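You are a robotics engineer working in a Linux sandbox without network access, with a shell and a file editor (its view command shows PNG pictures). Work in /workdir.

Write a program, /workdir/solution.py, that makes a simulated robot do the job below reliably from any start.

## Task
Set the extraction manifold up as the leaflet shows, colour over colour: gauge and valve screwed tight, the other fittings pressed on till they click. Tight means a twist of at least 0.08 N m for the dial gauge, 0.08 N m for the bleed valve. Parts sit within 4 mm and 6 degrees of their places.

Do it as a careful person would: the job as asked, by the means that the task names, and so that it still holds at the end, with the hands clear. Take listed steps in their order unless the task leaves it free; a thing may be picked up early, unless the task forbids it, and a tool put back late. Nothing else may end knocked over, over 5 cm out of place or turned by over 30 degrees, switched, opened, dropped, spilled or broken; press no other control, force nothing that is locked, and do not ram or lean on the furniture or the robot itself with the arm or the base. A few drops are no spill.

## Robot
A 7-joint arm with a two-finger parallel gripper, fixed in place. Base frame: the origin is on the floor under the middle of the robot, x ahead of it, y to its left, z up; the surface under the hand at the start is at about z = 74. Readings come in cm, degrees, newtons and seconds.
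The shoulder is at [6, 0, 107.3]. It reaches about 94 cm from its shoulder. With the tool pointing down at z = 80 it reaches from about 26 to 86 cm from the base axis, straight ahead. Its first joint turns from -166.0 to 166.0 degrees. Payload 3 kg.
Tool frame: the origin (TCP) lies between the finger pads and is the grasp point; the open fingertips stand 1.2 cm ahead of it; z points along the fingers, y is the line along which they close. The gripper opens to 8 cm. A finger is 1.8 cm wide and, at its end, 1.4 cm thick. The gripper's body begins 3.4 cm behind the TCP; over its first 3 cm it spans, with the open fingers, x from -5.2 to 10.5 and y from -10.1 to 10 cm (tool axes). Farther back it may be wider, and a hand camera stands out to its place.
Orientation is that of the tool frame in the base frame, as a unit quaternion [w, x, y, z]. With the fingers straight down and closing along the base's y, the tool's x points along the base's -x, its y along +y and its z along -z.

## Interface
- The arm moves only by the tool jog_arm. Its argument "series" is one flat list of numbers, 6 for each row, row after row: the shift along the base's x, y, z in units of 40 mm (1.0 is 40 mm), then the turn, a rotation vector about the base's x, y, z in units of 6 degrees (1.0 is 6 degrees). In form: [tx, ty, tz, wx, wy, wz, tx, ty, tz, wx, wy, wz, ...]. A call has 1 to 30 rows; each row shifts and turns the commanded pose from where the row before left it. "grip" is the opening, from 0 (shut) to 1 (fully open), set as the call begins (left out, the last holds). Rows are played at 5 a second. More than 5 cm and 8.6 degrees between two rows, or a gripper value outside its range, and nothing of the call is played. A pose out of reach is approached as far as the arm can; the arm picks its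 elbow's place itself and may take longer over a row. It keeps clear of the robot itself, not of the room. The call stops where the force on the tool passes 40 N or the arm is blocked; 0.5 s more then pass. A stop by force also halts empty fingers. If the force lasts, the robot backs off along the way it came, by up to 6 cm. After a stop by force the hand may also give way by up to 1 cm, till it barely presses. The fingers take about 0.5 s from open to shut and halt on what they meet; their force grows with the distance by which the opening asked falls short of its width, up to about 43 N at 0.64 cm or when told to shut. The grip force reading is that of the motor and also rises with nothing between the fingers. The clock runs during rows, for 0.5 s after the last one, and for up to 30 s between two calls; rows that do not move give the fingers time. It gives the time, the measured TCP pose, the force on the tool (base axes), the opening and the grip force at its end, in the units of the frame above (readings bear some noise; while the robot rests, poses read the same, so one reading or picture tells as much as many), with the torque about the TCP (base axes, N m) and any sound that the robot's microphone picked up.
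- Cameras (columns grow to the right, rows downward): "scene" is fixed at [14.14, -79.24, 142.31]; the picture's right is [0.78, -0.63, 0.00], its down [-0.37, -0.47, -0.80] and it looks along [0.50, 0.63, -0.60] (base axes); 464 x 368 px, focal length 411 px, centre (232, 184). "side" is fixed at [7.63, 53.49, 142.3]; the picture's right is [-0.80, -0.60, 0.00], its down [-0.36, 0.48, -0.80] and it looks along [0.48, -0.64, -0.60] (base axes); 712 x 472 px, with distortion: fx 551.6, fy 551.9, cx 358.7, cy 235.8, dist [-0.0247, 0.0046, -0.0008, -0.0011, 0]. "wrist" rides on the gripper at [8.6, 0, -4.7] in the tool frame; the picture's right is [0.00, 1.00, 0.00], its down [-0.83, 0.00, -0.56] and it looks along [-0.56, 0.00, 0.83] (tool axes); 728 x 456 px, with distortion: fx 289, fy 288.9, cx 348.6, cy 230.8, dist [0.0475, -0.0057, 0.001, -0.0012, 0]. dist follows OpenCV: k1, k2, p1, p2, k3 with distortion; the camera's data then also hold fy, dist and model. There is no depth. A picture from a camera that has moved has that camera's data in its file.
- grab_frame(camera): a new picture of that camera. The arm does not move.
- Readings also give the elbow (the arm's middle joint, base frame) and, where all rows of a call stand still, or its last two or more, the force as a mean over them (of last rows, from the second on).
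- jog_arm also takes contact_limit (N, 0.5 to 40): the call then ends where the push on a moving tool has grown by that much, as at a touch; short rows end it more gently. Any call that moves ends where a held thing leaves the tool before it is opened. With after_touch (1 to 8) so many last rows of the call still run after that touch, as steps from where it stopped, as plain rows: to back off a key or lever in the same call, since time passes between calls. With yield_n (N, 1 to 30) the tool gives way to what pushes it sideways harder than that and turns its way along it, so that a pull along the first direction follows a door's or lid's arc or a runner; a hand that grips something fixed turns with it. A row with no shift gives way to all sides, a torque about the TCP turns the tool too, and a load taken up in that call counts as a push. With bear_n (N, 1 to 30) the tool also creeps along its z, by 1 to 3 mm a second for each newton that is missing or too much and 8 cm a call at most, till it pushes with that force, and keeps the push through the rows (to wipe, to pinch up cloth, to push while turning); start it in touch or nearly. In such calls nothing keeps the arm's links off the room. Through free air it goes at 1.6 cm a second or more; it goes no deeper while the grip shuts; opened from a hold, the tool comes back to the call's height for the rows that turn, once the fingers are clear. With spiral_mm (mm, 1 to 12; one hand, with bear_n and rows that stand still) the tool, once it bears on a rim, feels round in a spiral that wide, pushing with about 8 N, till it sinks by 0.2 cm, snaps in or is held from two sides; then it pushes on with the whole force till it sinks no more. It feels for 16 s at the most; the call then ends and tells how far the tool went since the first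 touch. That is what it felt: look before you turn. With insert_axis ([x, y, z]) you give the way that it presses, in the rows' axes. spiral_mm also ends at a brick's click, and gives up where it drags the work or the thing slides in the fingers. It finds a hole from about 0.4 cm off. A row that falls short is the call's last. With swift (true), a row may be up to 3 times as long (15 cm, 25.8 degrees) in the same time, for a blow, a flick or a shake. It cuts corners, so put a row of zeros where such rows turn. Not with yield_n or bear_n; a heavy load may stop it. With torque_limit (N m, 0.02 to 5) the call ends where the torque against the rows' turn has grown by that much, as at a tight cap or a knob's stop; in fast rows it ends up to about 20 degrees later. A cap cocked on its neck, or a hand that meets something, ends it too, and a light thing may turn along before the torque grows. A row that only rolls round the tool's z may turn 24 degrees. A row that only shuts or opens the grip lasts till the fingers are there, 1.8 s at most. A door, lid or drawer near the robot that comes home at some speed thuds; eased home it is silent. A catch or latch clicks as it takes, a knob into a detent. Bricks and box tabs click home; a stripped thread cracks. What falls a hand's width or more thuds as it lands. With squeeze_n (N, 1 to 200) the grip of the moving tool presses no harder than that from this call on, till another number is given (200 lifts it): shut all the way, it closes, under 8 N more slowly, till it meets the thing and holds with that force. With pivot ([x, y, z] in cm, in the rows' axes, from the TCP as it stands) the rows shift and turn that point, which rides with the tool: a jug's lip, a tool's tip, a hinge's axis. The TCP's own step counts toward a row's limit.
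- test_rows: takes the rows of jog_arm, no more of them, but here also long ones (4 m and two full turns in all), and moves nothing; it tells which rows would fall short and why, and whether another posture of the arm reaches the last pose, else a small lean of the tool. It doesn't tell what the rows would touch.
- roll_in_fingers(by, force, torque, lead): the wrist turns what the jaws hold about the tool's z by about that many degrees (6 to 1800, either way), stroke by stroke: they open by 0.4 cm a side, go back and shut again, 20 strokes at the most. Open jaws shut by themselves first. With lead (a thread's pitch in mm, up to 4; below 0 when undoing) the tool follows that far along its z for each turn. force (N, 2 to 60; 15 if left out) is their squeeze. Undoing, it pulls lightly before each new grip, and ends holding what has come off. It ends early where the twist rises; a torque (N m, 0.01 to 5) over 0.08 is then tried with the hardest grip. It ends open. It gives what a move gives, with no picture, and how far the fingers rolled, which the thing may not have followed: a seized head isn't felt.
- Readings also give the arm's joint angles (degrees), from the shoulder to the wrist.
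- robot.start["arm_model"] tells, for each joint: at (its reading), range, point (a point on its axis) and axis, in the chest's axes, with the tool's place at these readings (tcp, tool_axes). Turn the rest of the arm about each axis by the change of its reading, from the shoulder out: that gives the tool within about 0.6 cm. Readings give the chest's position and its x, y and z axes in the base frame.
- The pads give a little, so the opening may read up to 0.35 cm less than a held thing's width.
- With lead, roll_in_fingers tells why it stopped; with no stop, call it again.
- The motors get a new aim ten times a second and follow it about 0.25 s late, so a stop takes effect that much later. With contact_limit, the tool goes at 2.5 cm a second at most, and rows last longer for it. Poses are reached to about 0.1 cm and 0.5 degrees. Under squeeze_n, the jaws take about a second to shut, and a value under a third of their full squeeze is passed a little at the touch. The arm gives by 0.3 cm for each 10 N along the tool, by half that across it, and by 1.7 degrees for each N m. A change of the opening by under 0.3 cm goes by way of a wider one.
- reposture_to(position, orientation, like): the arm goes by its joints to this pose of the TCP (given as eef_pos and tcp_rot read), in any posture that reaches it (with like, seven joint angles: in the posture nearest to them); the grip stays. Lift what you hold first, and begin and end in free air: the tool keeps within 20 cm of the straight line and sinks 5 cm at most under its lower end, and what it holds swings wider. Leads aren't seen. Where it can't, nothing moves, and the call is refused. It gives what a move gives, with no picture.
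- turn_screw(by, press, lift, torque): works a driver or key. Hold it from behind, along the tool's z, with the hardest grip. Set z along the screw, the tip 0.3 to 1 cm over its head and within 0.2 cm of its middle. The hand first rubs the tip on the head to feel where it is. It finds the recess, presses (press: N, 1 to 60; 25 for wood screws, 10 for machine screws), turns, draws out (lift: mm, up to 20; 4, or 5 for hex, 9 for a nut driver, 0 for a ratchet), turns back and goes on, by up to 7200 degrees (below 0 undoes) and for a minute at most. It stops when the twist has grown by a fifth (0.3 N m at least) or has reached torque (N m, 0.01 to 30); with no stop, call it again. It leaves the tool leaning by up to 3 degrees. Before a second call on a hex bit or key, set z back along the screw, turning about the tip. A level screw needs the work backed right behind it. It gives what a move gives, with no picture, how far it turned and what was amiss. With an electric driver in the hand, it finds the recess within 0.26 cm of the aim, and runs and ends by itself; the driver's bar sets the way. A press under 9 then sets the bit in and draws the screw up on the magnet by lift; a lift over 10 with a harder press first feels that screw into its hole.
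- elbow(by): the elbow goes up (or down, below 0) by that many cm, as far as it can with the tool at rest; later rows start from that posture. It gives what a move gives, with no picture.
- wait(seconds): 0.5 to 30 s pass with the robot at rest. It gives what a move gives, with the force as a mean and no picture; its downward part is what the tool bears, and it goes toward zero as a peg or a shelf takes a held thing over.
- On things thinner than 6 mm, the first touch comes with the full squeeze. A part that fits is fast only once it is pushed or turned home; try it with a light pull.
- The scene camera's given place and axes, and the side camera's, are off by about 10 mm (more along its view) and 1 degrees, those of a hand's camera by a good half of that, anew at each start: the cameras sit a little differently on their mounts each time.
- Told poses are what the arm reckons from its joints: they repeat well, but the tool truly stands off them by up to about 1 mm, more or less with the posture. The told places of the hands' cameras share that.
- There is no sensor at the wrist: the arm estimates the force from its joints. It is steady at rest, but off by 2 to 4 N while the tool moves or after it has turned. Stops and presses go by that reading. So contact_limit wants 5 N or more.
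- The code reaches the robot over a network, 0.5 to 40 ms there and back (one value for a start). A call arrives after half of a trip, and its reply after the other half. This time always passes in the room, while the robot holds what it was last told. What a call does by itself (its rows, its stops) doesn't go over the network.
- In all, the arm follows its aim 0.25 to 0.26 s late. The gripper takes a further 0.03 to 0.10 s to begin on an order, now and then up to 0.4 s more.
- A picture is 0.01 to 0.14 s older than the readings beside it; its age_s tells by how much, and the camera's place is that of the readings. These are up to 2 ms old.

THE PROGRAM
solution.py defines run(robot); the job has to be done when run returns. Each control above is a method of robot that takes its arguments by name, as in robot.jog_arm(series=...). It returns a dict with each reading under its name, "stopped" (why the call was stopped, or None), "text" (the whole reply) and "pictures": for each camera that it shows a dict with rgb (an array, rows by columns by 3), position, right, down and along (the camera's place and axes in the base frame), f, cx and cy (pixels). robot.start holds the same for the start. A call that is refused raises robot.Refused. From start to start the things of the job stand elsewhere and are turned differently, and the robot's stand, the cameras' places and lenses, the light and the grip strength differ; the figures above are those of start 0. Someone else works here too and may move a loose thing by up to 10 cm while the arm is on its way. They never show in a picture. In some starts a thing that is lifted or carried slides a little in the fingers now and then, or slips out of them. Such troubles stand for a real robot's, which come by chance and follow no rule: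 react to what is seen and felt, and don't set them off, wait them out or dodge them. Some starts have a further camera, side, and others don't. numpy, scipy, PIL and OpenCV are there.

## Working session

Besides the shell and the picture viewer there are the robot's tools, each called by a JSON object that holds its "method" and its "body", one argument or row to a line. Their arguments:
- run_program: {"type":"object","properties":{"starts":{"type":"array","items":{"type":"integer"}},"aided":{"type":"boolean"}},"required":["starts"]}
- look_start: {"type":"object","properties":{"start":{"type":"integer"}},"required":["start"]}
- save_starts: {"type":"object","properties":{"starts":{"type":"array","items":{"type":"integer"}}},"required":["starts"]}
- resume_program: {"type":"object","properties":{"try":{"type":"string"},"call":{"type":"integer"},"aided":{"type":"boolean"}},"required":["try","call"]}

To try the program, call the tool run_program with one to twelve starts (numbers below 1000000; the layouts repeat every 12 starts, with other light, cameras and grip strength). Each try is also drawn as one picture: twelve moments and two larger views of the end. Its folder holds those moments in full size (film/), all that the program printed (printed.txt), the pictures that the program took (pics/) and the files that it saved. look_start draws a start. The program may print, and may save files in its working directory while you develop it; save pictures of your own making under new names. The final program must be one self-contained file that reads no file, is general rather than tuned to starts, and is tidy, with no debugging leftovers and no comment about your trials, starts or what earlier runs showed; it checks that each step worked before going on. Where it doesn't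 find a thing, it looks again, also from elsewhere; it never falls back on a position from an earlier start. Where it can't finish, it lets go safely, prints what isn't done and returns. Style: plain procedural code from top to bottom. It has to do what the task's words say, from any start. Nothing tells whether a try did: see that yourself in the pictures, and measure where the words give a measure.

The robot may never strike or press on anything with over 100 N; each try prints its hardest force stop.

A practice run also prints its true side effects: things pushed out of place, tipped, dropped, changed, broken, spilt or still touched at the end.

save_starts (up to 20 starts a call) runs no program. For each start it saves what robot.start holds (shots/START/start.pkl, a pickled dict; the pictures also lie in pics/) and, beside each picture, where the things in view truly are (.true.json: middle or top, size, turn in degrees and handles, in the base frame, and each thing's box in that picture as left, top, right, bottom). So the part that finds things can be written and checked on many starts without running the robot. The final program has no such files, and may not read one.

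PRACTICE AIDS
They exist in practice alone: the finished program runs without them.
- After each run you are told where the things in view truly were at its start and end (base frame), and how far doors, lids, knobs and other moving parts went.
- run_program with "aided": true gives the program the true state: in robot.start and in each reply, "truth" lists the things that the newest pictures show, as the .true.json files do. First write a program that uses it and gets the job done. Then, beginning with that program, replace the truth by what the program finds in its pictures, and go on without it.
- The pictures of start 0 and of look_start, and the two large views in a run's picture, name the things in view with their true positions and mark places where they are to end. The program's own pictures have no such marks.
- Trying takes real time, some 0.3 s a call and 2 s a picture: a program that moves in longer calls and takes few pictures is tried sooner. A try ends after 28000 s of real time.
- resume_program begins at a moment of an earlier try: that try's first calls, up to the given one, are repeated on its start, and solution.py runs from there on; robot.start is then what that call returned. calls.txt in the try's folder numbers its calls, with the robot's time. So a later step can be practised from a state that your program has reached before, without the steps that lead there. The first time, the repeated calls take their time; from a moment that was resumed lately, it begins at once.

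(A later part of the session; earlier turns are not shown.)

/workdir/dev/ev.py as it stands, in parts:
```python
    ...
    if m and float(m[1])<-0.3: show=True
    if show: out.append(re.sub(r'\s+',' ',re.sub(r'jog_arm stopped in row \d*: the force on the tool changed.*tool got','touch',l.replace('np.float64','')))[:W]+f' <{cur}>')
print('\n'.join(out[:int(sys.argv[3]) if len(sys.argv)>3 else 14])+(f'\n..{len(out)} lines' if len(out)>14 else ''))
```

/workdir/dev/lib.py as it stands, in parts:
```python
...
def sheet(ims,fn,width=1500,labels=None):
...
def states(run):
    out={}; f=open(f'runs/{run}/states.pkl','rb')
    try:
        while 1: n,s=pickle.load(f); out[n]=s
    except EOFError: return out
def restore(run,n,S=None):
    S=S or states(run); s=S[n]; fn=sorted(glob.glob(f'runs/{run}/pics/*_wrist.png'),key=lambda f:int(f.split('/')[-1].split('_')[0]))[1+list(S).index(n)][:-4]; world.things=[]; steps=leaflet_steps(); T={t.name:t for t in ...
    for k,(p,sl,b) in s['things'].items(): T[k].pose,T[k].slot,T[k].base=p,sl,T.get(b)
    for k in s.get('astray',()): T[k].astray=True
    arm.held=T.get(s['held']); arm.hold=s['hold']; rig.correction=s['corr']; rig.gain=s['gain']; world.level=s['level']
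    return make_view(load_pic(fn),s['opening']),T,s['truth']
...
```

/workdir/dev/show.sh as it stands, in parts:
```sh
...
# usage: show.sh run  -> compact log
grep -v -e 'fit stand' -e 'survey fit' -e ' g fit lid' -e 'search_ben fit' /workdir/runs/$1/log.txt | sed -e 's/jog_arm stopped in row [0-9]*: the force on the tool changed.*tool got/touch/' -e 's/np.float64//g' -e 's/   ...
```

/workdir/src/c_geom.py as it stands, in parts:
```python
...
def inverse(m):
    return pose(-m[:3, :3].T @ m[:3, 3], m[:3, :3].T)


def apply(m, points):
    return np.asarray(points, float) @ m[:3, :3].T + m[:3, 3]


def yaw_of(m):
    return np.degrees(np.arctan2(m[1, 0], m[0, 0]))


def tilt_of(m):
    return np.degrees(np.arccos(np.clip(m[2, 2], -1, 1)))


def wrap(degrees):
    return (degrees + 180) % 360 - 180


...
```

{"method": "resume_program", "body": {
  "try": "022_start12",
  "call": 180,
  "aided": true
}}

```text
start 12: the program ran to its end; ended at 1944 s after 714 calls; force stops 0; side effects: none; picture: runs/024_start12/film.png
truly, at the start (base frame, cm): manifold tank middle [61.6, -10.1, 79.7], turned -110.0 degrees; collection rack middle [69.9, 18.8, 78.9], turned -88.0 degrees; tank gasket middle [56.4, 15.0, 74.5], turned -99.0 degrees; manifold lid middle [70.5, -36.2, 77.0], turned -108.0 degrees; red banded tube middle [85.6, 14.4, 78.9], turned -101.0 degrees; yellow banded tube middle [87.2, 23.1, 78.9], turned -101.0 degrees; green banded tube middle [84.8, 10.1, 78.9], turned -101.0 degrees; blue banded tube middle [86.4, 18.7, 78.9], turned -101.0 degrees; dial gauge middle [55.3, -33.6, 77.1], turned -113.0 degrees; bleed valve middle [52.3, -40.8, 76.9], turned -113.0 degrees; hose nipple middle [50.6, -44.8, 77.4], turned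 -113.0 degrees; port stopper middle [43.9, -46.8, 76.5], turned -113.0 degrees; port stopper middle [48.9, -48.9, 76.5], turned -113.0 degrees; red stopcock middle [48.6, -34.5, 77.2], turned -113.0 degrees; yellow stopcock middle [45.2, -42.6, 77.2], turned -113.0 degrees; green stopcock middle [50.3, -30.4, 77.2], turned -113.0 degrees
truly, at the end (base frame, cm): manifold tank middle [61.6, -10.1, 79.7], turned -110.0 degrees; collection rack middle [61.8, -10.0, 79.9], turned -110.0 degrees; tank gasket middle [61.6, -10.0, 85.3], turned -110.0 degrees; manifold lid middle [61.5, -10.1, 86.3], turned -110.0 degrees; red banded tube middle [61.5, -4.9, 79.7], turned -110.0 degrees; yellow banded tube middle [60.5, -7.9, 79.7], turned -110.0 degrees; green banded tube middle [59.4, -10.7, 79.7], turned -110.0 degrees; blue banded tube middle [58.4, -13.7, 79.7], turned -109.0 degrees; dial gauge middle [55.8, -35.4, 77.9], turned -113.0 degrees; bleed valve middle [63.0, -14.3, 88.8], turned 63.0 degrees; hose nipple middle [61.3, -19.0, 89.3], turned 9.0 degrees; port stopper middle [62.3, -1.9, 88.4], turned 134.0 degrees; port stopper middle [48.9, -48.9, 76.5], turned -113.0 degrees; red stopcock middle [44.7, -34.8, 74.5], turned -156.0 degrees; yellow stopcock middle [45.2, -42.6, 77.2], turned -113.0 degrees; green stopcock middle [50.3, -30.4, 77.2], turned -113.0 degrees
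Trouble: the gauge slipped out of the fingers.
Trouble: the gauge is nowhere to be seen.
Trouble: the gauge is nowhere to be seen.
Trouble: the gauge is nowhere to be seen.
Trouble: the gauge is nowhere to be seen.
Trouble: the gauge is nowhere to be seen.
Trouble: the gauge is nowhere to be seen.
Trouble: the gauge is nowhere to be seen.
Trouble: the gauge is nowhere to be seen.
Trouble: the gauge is nowhere to be seen.
SKIP gauge
Trouble: the valve slipped out of the fingers.
Trouble: the valve does not get tight.
Trouble: the nipple slipped out of the fingers.
Trouble: the left stopper slipped out of the fingers.
Trouble: the red stopcock slipped out of the fingers.
Trouble: the fingers did not get round the red stopcock.
Trouble: the fingers did not get round the red stopcock.
Trouble: the fingers did not get round the red stopcock.
Trouble: the fingers did not get round the red stopcock.
Trouble: the fingers did not get round the red stopcock.
Trouble: the fingers did not get round the red stopcock.
Trouble: the fingers did not get round the red stopcock.
Trouble: the fingers did not get round the red stopcock.
Trouble: the fingers did not get round the red stopcock.
SKIP red stopcock
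```

```bash
cd /workdir; grep -v " fit " runs/024_start12/log.txt | sed -e 's/jog_arm stopped in row [0-9]*: the force on the tool changed.*tool got/touch/' -e 's/np.float64//g' -e 's/  */ /g' | cut -c1-170 | awk '{k=$0; sub(/^[^ ]* /,"",k); if (c[k]++<2) print}' | head -120
```

```text
[181|279] mount gauge
[190|294] picked w 4.03 heading 9 slant 0 lean 0 room 1.1 [0. 0.3]
[190|294] * DROP gauge 18
[192|297] jog_arm None ['heard: thud'] F [1.2, -1.3, -1.1] w 5.25 []
[192|297] * width 4.03 -> 5.25
[193|298] * width 5.25 -> 0.0
[194|299] ! attempt gauge the gauge slipped out of the fingers
[196|300] TRUTH gauge [55.2, -33.6, 80.1] -113.0 -> [55.8, -35.4, 77.9] -113.0 0
[196|300] * find_stray gauge
[205|320] * inspected [ 58. -34. 75.] False
[208|324] * inspected [ 54. -30. 75.] False
[219|352] * likeliest [ 57. -35.9 70.4] tilt 0 bear 0 sup 0.0 true ([55.8, -35.4, 77.9], -113.0, 0) cpu 2.0
[219|352] * inspected [ 56. -35. 77.] False
[227|370] * likeliest [ 57. -36.1 70.7] tilt 0 bear 0 sup 0.0 true ([55.8, -35.4, 77.9], -113.0, 0) cpu 2.0
[227|370] * inspected [ 56. -35. 77.] False
[232|382] * inspected [ 53. -40. 77.] False
[238|390] ! find_stray gauge the gauge is nowhere to be seen
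[240|393] * find_stray gauge
[249|412] * inspected [ 58. -34. 75.] False
[260|440] * likeliest [ 56.8 -35.9 70.6] tilt 0 bear 0 sup 0.0 true ([55.8, -35.4, 77.9], -113.0, 0) cpu 1.7
[268|459] * likeliest [ 56.7 -36. 71.3] tilt 0 bear 0 sup 0.0 true ([55.8, -35.4, 77.9], -113.0, 0) cpu 1.8
[270|465] * inspected [ 82. -11. 74.] False
[275|478] * inspected [ 52. -49. 75.] False
[281|486] ! find_stray gauge the gauge is nowhere to be seen
[303|535] * likeliest [ 57. -35.9 70.2] tilt 0 bear 0 sup 0.0 true ([55.8, -35.4, 77.9], -113.0, 0) cpu 2.0
[311|554] * likeliest [ 56.9 -35.9 71. ] tilt 0 bear 0 sup 0.0 true ([55.8, -35.4, 77.9], -113.0, 0) cpu 1.7
[316|566] * inspected [ 52. -50. 75.] False
[341|617] * likeliest [ 57.1 -35.9 70.2] tilt 0 bear 0 sup 0.0 true ([55.8, -35.4, 77.9], -113.0, 0) cpu 1.7
[349|636] * likeliest [ 57. -36. 70.8] tilt 0 bear 0 sup 0.0 true ([55.8, -35.4, 77.9], -113.0, 0) cpu 1.5
[354|647] * inspected [ 53. -40. 77.] False
[361|660] * inspected [ 53. -39. 76.] False
[385|714] * likeliest [ 57.1 -36. 69.9] tilt 0 bear 0 sup 0.0 true ([55.8, -35.4, 77.9], -113.0, 0) cpu 1.7
[393|733] * likeliest [ 57. -36. 70.7] tilt 0 bear 0 sup 0.0 true ([55.8, -35.4, 77.9], -113.0, 0) cpu 1.7
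[426|801] * likeliest [ 57.1 -35.9 70. ] tilt 0 bear 0 sup 0.0 true ([55.8, -35.4, 77.9], -113.0, 0) cpu 1.7
[434|820] * likeliest [ 56.9 -36. 70.9] tilt 0 bear 0 sup 0.0 true ([55.8, -35.4, 77.9], -113.0, 0) cpu 1.8
[467|888] * likeliest [ 57.3 -36. 69.6] tilt 0 bear 0 sup 0.0 true ([55.8, -35.4, 77.9], -113.0, 0) cpu 1.7
[475|907] * likeliest [ 57.1 -36. 70.9] tilt 0 bear 0 sup 0.0 true ([55.8, -35.4, 77.9], -113.0, 0) cpu 1.8
[475|907] * inspected [ 55. -35. 77.] False
[483|925] * inspected [ 55. -42. 75.] False
[514|992] * likeliest [ 57.2 -35.9 69.9] tilt 0 bear 0 sup 0.0 true ([55.8, -35.4, 77.9], -113.0, 0) cpu 1.7
[522|1010] * likeliest [ 57. -36. 70.8] tilt 0 bear 0 sup 0.0 true ([55.8, -35.4, 77.9], -113.0, 0) cpu 1.6
[522|1010] * inspected [ 55. -35. 77.] False
[524|1015] * inspected [ 82. -11. 74.] False
[536|1040] * inspected [ 53. -40. 76.] False
[552|1073] * inspected [ 55. -30. 75.] False
[563|1100] * likeliest [ 57.1 -36. 70.3] tilt 0 bear 0 sup 0.0 true ([55.8, -35.4, 77.9], -113.0, 0) cpu 1.6
[571|1118] * likeliest [ 57.1 -36. 70.7] tilt 0 bear 0 sup 0.0 true ([55.8, -35.4, 77.9], -113.0, 0) cpu 1.6
[585|1146] ! mount gauge the gauge could not be put in its place
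[585|1146] * SKIP gauge
[586|1147] mount valve
[595|1163] picked w 2.29 heading 15 slant 0 lean 0 room 0.46 [0. 0.3]
[595|1163] * DROP valve 6
[597|1165] * width 2.29 -> 3.49
[598|1167] * width 3.49 -> 0.0
[599|1168] ! attempt valve the valve slipped out of the fingers
[601|1171] TRUTH valve [52.2, -40.8, 80.0] -113.0 -> [51.9, -40.7, 77.1] -112.0 16
[608|1183] picked w 2.32 heading 16 slant 0 lean 0 room 0.37 [0. 0.3]
[615|1192] touch [] F [-0.5, -0.1, 0.2] w 2.29 []
[615|1192] sink 0.64 lateral [-0.02 0.01]
[617|1195] touch [] F [-1.7, -0.6, 0.8] w 2.29 []
[617|1195] sink 0.57 lateral [-0.02 0.04]
[618|1217] roll_in_fingers the grip shut on nothing [] F [-1.5, 0.4, -0.3] w 0.0 ['fingers rolled: 130.0']
[620|1218] TRUTH valve [63.1, -14.2, 90.8] -119.0 -> [64.0, -14.1, 88.5] 113.0 99
[620|1218] * not in_place err [ 0.46 -0.93 0.35] yaw 137.3 tilt 0.0/99
[620|1218] ! attempt valve the valve does not get tight
[622|1221] * find_stray valve
[628|1226] * likeliest [ 64.8 -13.8 89.3] tilt 176 bear 1 sup 0.54 true ([64.0, -14.1, 88.5], 113.0, 99) cpu 1.8
[636|1248] * picked w 2.53 heading 12 slant 136 lean 40 room 0.12 [-240. -3.97]
[636|1248] * lay_down valve
[639|1260] touch [] F [0.1, -1.0, -2.1] w 2.53 []
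[641|1262] * find_stray valve
[643|1265] TRUTH valve [64.0, -14.2, 91.5] 113.0 -> [43.8, 7.7, 75.0] 116.0 67
[649|1280] * likeliest [43.8 7.7 74.9] tilt 58 bear 32 sup 0.57 true ([43.8, 7.7, 75.0], 116.0, 67) cpu 1.5
[657|1298] * hold [-0.2 0. 0. 0.6 4.5 0. ] err [-0.01 -0.02 0.12] yaw -68.8 tilt 63.5/68
[657|1298] picked w 2.3 heading 20 slant 19 lean 40 room 0.09 [97.86 0.3 ]
[662|1306] * set_in valve
[664|1309] touch [] F [0.0, 0.9, -0.2] w 2.3 []
[664|1309] sink 0.37 lateral [0.07 0.01]
[668|1313] TRUTH valve [62.9, -14.2, 90.8] 59.0 -> [63.0, -14.2, 89.1] 59.0 0
[673|1319] picked w 2.29 heading -7 slant 0 lean 0 room 0.49 [0. 0.3]
[677|1324] sink 0.22 lateral [0.01 0. ]
[678|1386] roll_in_fingers None [] F [0.8, 0.1, 1.6] w 3.62 ['fingers rolled: 1030.0']
[679|1408] roll_in_fingers the twist at the wrist rose to the torque asked for [] F [0.1, 1.7, -0.2] w 3.62 ['fingers rolled: 32.0']
[681|1410] TRUTH valve [62.9, -14.2, 90.9] 59.0 -> [63.0, -14.2, 88.8] 63.0 0
[681|1410] in_place err [0.03 0.02 0.03] yaw -172.6 tilt 0.0/0
[681|1410] mount nipple
[690|1425] picked w 1.3 heading 19 slant 0 lean 0 room 0.98 [0. 0.3]
[690|1425] * DROP nipple 18
[692|1428] jog_arm None ['heard: thud'] F [1.0, -0.8, 0.0] w 2.5 []
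[692|1428] * width 1.3 -> 2.5
[693|1430] * width 2.5 -> 0.0
[694|1430] ! attempt nipple the nipple slipped out of the fingers
[697|1433] TRUTH nipple [50.5, -44.9, 80.4] -113.0 -> [59.3, -46.9, 74.7] 63.0 99
[697|1433] * find_stray nipple
[705|1451] * likeliest [ 59.3 -47. 74.7] tilt 109 bear 167 sup 0.52 true ([59.3, -46.9, 74.7], 63.0, 99) cpu 1.4
[713|1471] * picked w 1.34 heading 206 slant 95 lean 15 room 0.11 [195.72 -0.96]
[713|1471] * lay_down nipple
[719|1492] * find_stray nipple
[721|1495] TRUTH nipple [59.3, -46.9, 77.7] 63.0 -> [43.7, 8.0, 74.8] -91.0 90
[727|1510] * likeliest [43.8 7.9 74.5] tilt 94 bear -2 sup 0.5 true ([43.7, 8.0, 74.8], -91.0, 90) cpu 1.2
[735|1529] * picked w 1.34 heading -13 slant 68 lean 25 room 0.13 [148.45 0.3 ]
[743|1546] touch ['heard: snap'] F [-1.2, -1.8, 1.6] w 1.34 []
[743|1546] sink 0.08 lateral [ 0.13 -0.06]
[749|1555] TRUTH nipple [61.2, -19.0, 91.1] 9.0 -> [61.3, -19.0, 89.3] 9.0 0
[749|1555] in_place err [0.03 0.07 0.09] yaw 29.7 tilt 0.0/0
[749|1555] mount left stopper
[758|1571] picked w 1.14 heading 114 slant 0 lean 0 room 0.23 [-90. 0.25]
[758|1571] * DROP left stopper 6
[760|1574] * width 1.14 -> 2.34
[761|1575] * width 2.34 -> 0.0
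[762|1576] ! attempt left stopper the left stopper slipped out of the fingers
[764|1581] * find_stray left stopper
[772|1601] * likeliest [ 39. -43.1 74.7] tilt 88 bear -48 sup 0.98 true ([39.1, -43.2, 74.6], 43.0, 90) cpu 1.4
[780|1621] * picked w 1.1 heading 181 slant 127 lean 40 room 0.08 [29.98 -1.9 ]
[780|1621] * lay_down left stopper
[785|1638] * find_stray left stopper
[794|1662] * likeliest [43. 8.2 74.6] tilt 93 bear 1 sup 0.98 true ([43.0, 8.2, 74.6], 91.0, 90) cpu 1.2
[802|1682] * picked w 1.09 heading -10 slant 68 lean 25 room 0.11 [76.39 0.27]
[810|1699] touch ['heard: snap'] F [0.7, 0.0, 1.2] w 1.09 []
[810|1699] sink 0.05 lateral [ 0.02 -0.02]
```

```bash
cd /workdir && sed -n '/mount red stopcock/,$p' runs/024_start12/log.txt | sed -e 's/jog_arm stopped in row [0-9]*: the force on the tool changed.*tool got/touch/' -e 's/np.float64//g' -e 's/  */ /g' | cut -c1-170 | head -30; sed -n '/DROP valve/,/does not get/p' runs/024_start12/log.txt | grep 'fit valve' | cut -c1-170;  sed -n '/does not get tight/,/lay_down valve/p' runs/024_start12/log.txt | grep 'fit valve' | cut -c1-170; tail -n 3 runs/024_start12/calls.txt | cut -c1-200; ls runs/024_start12/pics | wc -l
```

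```text
[816|1708] mount red stopcock
[818|1712] still_ther fit red stopcock 0.84 d [-0.01 0.06 -0. 0.25 -0.01 0.06] err [-0.05 -0.15 -0.02] yaw 0.4 tilt 0.1/0
[820|1718] still_ther fit red stopcock 0.64 d [-0.02 -0.01 -0.01 0.55 0. 0.03] err [-0.04 -0.18 0.01] yaw 0.5 tilt 0.7/0
[825|1724] g fit red stopcock 0.65 d [ 0.01 -0.17 0.03 0. -0.16 0.02] err [-0.09 -0.22 0.09] yaw 0.5 tilt 0.2/2
[825|1724] picked w 2.26 heading 103 slant 0 lean 0 room 1.04 [0. 0.3]
[825|1724] * DROP red stopcock 9
[827|1727] * width 2.26 -> 3.46
[828|1729] * width 3.46 -> 0.0
[829|1730] ! attempt red stopcock the red stopcock slipped out of the fingers
[831|1733] TRUTH red stopcock [48.5, -34.5, 80.1] -113.0 -> [44.7, -34.8, 74.5] -156.0 90
[831|1733] still_ther fit red stopcock 0.00 d [ 0.24 -0.13 -0. 0.08 0.15 -0. ] err [-1.58 3.23 2.65] yaw 43.4 tilt 0.8/90
[831|1733] * find_stray red stopcock
[839|1752] * likeliest [ 44.3 -35. 74.6] tilt 94 bear 114 sup 0.72 true ([44.7, -34.8, 74.5], -156.0, 90) cpu 3.3
[843|1771] still_ther fit red stopcock 0.63 d [ 0.04 -0.05 0.08 0.1 0.77 0.09] err [ 0.01 -0.19 0.06] yaw 22.5 tilt 94.5/90
[845|1776] touch [] F [-0.2, 1.6, 2.8] w 3.47 []
[845|1776] ! pick red stopcock the fingers did not get round the red stopcock
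[847|1779] still_ther fit red stopcock 0.69 d [ 0.07 -0.01 0. -0.21 0.04 -0.07] err [ 0.08 -0.2 0.07] yaw 22.8 tilt 94.5/90
[849|1783] touch [] F [-0.3, 0.1, 0.4] w 3.47 []
[849|1783] ! pick red stopcock the fingers did not get round the red stopcock
[853|1800] still_ther fit red stopcock 0.59 d [-0.01 0.05 -0.03 -0.12 -3.39 -0.84] err [-0.04 -0.14 0.03] yaw 6.3 tilt 91.1/90
[855|1804] touch [] F [-0.8, -0.5, 1.7] w 3.47 []
[855|1804] ! pick red stopcock the fingers did not get round the red stopcock
[859|1821] still_ther fit red stopcock 0.65 d [ 0.1 -0.02 0.06 0.41 1.53 0.33] err [ 0.11 -0.17 0.09] yaw 14.4 tilt 92.7/90
[863|1839] touch [] F [0.3, 1.5, 1.1] w 3.47 []
[863|1839] ! pick red stopcock the fingers did not get round the red stopcock
[867|1856] still_ther fit red stopcock 0.63 d [ 0.03 -0.04 0.02 0.17 0.63 0. ] err [ 0.16 -0.21 0.11] yaw 17.7 tilt 93.3/90
[869|1860] touch [] F [0.2, -0.5, 0.5] w 3.47 []
[869|1860] ! pick red stopcock the fingers did not get round the red stopcock
[872|1871] still_ther fit red stopcock 0.73 d [ 0.01 -0. -0.05 -0.38 -0.73 -0.09] err [ 0.14 -0.2 0.06] yaw 14.0 tilt 92.6/90
[874|1875] touch [] F [-0.6, 0.8, 2.3] w 3.47 []
[601|1171]    still_ther fit valve 0.71 d [ 0.1  -0.47 -0.01  1.06 -0.03  0.  ] err [ 0.02 -0.18 -0.15] yaw -0.6 tilt 0.5/16
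[603|1176]    still_ther fit valve 0.53 d [-0.02  0.11  0.01  0.11  0.27 -0.01] err [ 0.02 -0.1  -0.12] yaw -0.6 tilt 0.7/16
[608|1183]    g fit valve 0.07 d [-0.    0.02  0.13  0.22  0.    0.  ] err [ 0.05 -0.16  0.1 ] yaw -0.5 tilt 0.4/16
[608|1183]    g fit valve 0.00 d [ 0.01 -0.   -0.13 -0.02 -0.   -0.  ] err [ 0.06 -0.17 -0.66] yaw -0.5 tilt 0.2/16
[608|1183]    g fit valve 0.00 d [ 0.01  0.01  0.34  0.06 -0.   -0.  ] err [ 0.07 -0.16 -0.7 ] yaw -0.5 tilt 0.3/16
[608|1183]    g fit valve 0.05 d [-0.   -0.01 -0.35 -0.04  0.    0.  ] err [ 0.05 -0.17  0.11] yaw -0.5 tilt 0.2/16
[613|1189]    g fit valve 0.31 d [-0.05  0.01  0.11  0.11  0.    0.  ] err [-0.03 -0.1   0.09] yaw 9.1 tilt 0.3/16
[613|1189]    g fit valve 0.01 d [ 0.01 -0.01 -0.17 -0.04 -0.   -0.  ] err [ 0.02 -0.11 -0.69] yaw 9.1 tilt 0.1/16
[613|1189]    g fit valve 0.00 d [-0.01  0.01  0.41  0.07  0.    0.  ] err [ 0.01 -0.09 -0.61] yaw 9.1 tilt 0.2/16
[613|1189]    g fit valve 0.03 d [ 0.02 -0.   -0.01 -0.02 -0.   -0.  ] err [ 0.03 -0.1   0.48] yaw 9.1 tilt 0.1/16
[620|1218]    in_place fit valve 0.02 d [ 0.    0.    0.08 -0.04  0.02 -0.  ] err [ 0.46 -0.93  0.43] yaw 137.3 tilt 0.0/99
[622|1221]    still_ther fit valve 0.07 d [-0.11  0.04  0.05 -0.77 -1.53  0.  ] err [ 0.31 -0.87  0.38] yaw 137.3 tilt 1.7/99
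[631|1237]    still_ther fit valve 0.40 d [ 0.03 -0.03 -0.05  0.32  0.37  0.01] err [ 0.38  0.78 -0.71] yaw -22.9 tilt 176.6/99
[636|1248]    g fit valve 0.28 d [-0.04 -0.01  0.11 -0.32 -0.   -0.  ] err [ 0.4   0.82 -0.53] yaw -22.9 tilt 176.0/100
[636|1248]    g fit valve 0.18 d [-0.08 -0.02  0.51 -0.43 -0.   -0.  ] err [ 0.36  0.81 -0.62] yaw -22.9 tilt 175.9/100
[636|1248]    g fit valve 0.10 d [ 0.07 -0.02  0.52  0.24  0.    0.  ] err [ 0.51  0.78 -1.12] yaw -22.9 tilt 176.6/100
[636|1248]    g fit valve 0.11 d [-0.02  0.01 -0.27 -0.33 -0.   -0.  ] err [ 0.42  0.84 -0.4 ] yaw -22.9 tilt 176.0/100
892 1941.2 s jog_arm
893 1942.9 s jog_arm
894 1943.9 s jog_arm
482
```

```bash
cd /workdir && cat > dev/t37.py <<'E'
import sys; sys.path.insert(0,'dev')
from lib import *
run=sys.argv[1]; S=states(run); print([n for n in S if any(abs(n-int(a))<6 for a in sys.argv[2:])])
ims=[]
for n in map(int,sys.argv[2:]):
    v,T,tr=restore(run,n,S); ims.append(cv2.resize(np.clip(v.image[::-1,::-1,::-1]*1.2,0,255).astype(np.uint8),None,fx=0.68,fy=0.68,interpolation=cv2.INTER_AREA))
sheet(ims,'o.png',labels=sys.argv[2:])
E
ls runs/024_start12/pics | head -4; ls runs/024_start12/pics/*wrist.png | wc -l; python3 -c "
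import sys; sys.path.insert(0,'dev')
from lib import *
S=states('024_start12'); print(len(S),[n for n in S if 828<n<850 or 620<n<632 or 195<n<222])"
```

```text
211_wrist.json
211_wrist.png
215_wrist.json
215_wrist.png
241
240 [196, 198, 200, 202, 205, 208, 210, 213, 216, 219, 221, 622, 624, 626, 628, 631, 831, 833, 836, 839, 843, 847]
```

```bash
cd /workdir && python3 dev/t37.py 024_start12 213 216 626 628 836 839 >/dev/null
```

```text
(no output)
```

View /workdir/o.png

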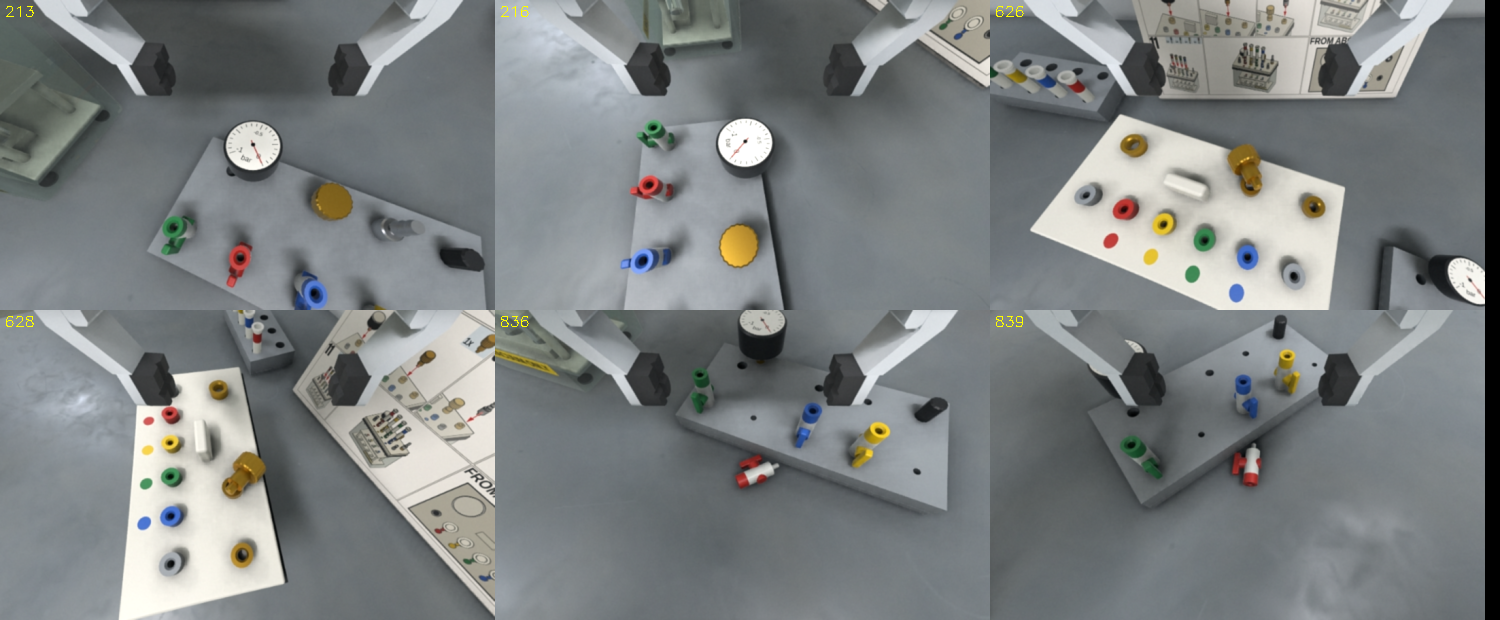

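```bash
cd /workdir && cat > dev/t38.py <<'E'
import sys; sys.path.insert(0,'dev')
from lib import *
import glob
for run in sorted(glob.glob('runs/0'+sys.argv[1]+'*')):
    run=run[5:]; S=states(run); out=[]; prev=None
    for n,s in S.items():
        name=s['held']
        if not name: prev=None; continue
        ts=s['truth'].get('stopper' if 'stopper' in name else name)
        if not ts: continue
        where=s['things'][name][0]; tool=where@inverse(s['hold']); t=min(ts,key=lambda t:np.linalg.norm(t['centre']-where[:3,3]))
        cur=(name,apply(inverse(tool),t['centre']),wrap(t['yaw']-yaw_of(tool)),t['tilt']-tilt_of(tool@DOWN4) if 0 else t['tilt']-(180-tilt_of(tool)))
        if prev and prev[0]==name:
            d=cur[1]-prev[1]
            if np.linalg.norm(d)>0.3 or abs(wrap(cur[2]-prev[2]))>5 or abs(cur[3]-prev[3])>3: out.append(f'{n} {name} d{d.round(1)} yaw {wrap(cur[2]-prev[2]):.0f} tilt {cur[3]-prev[3]:.0f}')
        prev=cur
    print(run,*out,sep=' | ')
E
python3 dev/t38.py 22 | sed 's/  */ /g'; python3 dev/t38.py 19 | sed 's/  */ /g' | cut -c1-400;  python3 dev/t38.py 20 | sed 's/  */ /g' | cut -c1-400
```

```text
022_start12
022_start13 | 98 blue tube d[-0. 0.1 -0. ] yaw 9 tilt 0
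022_start14 | 269 left stopper d[-0. -0. 0.] yaw -25 tilt -0
022_start15 | 100 blue tube d[-0. -0. 0.] yaw -13 tilt 0
022_start16
022_start17
022_start18 | 55 red tube d[0. 0. 0.1] yaw -16 tilt 0 | 115 yellow tube d[0.1 0. 0.1] yaw -8 tilt -1 | 258 left stopper d[-0. -0. 0.1] yaw -16 tilt -0 | 300 red stopcock d[-0.1 -0.3 -0.1] yaw 26 tilt 1 | 344 green stopcock d[-0.1 -0.1 0. ] yaw -30 tilt 1
022_start19
022_start20
022_start21 | 57 red tube d[-0.1 -0. -0. ] yaw 16 tilt 0 | 78 green tube d[-0.1 -0. -0. ] yaw -7 tilt -1 | 96 blue tube d[0. 0. 0.1] yaw -7 tilt 0 | 118 yellow tube d[-0.1 0.1 0. ] yaw 20 tilt 0 | 251 left stopper d[ 0.2 0.2 -0.1] yaw -11 tilt -0
022_start22 | 259 left stopper d[-0. 0. 0.] yaw -5 tilt -0 | 345 green stopcock d[-0. -0.2 0.1] yaw -27 tilt 2
022_start23
019_start1 | 239 left stopper d[ 0.1 -0. -0. ] yaw -26 tilt -0 | 260 right stopper d[-0. -0. -0.1] yaw -19 tilt -0
019_start2 | 163 lid d[-0. -0. 0.5] yaw 0 tilt 2 | 181 lid d[ 0.3 -0. -0.2] yaw -0 tilt 4 | 202 lid d[ 0.2 -0. -0.1] yaw 0 tilt -6
019_start3
019_start4
019_start5 | 158 lid d[-0.1 -0.1 0.3] yaw 1 tilt 1
019_start6
020_start1
020_start2
020_start3
020_start5
```

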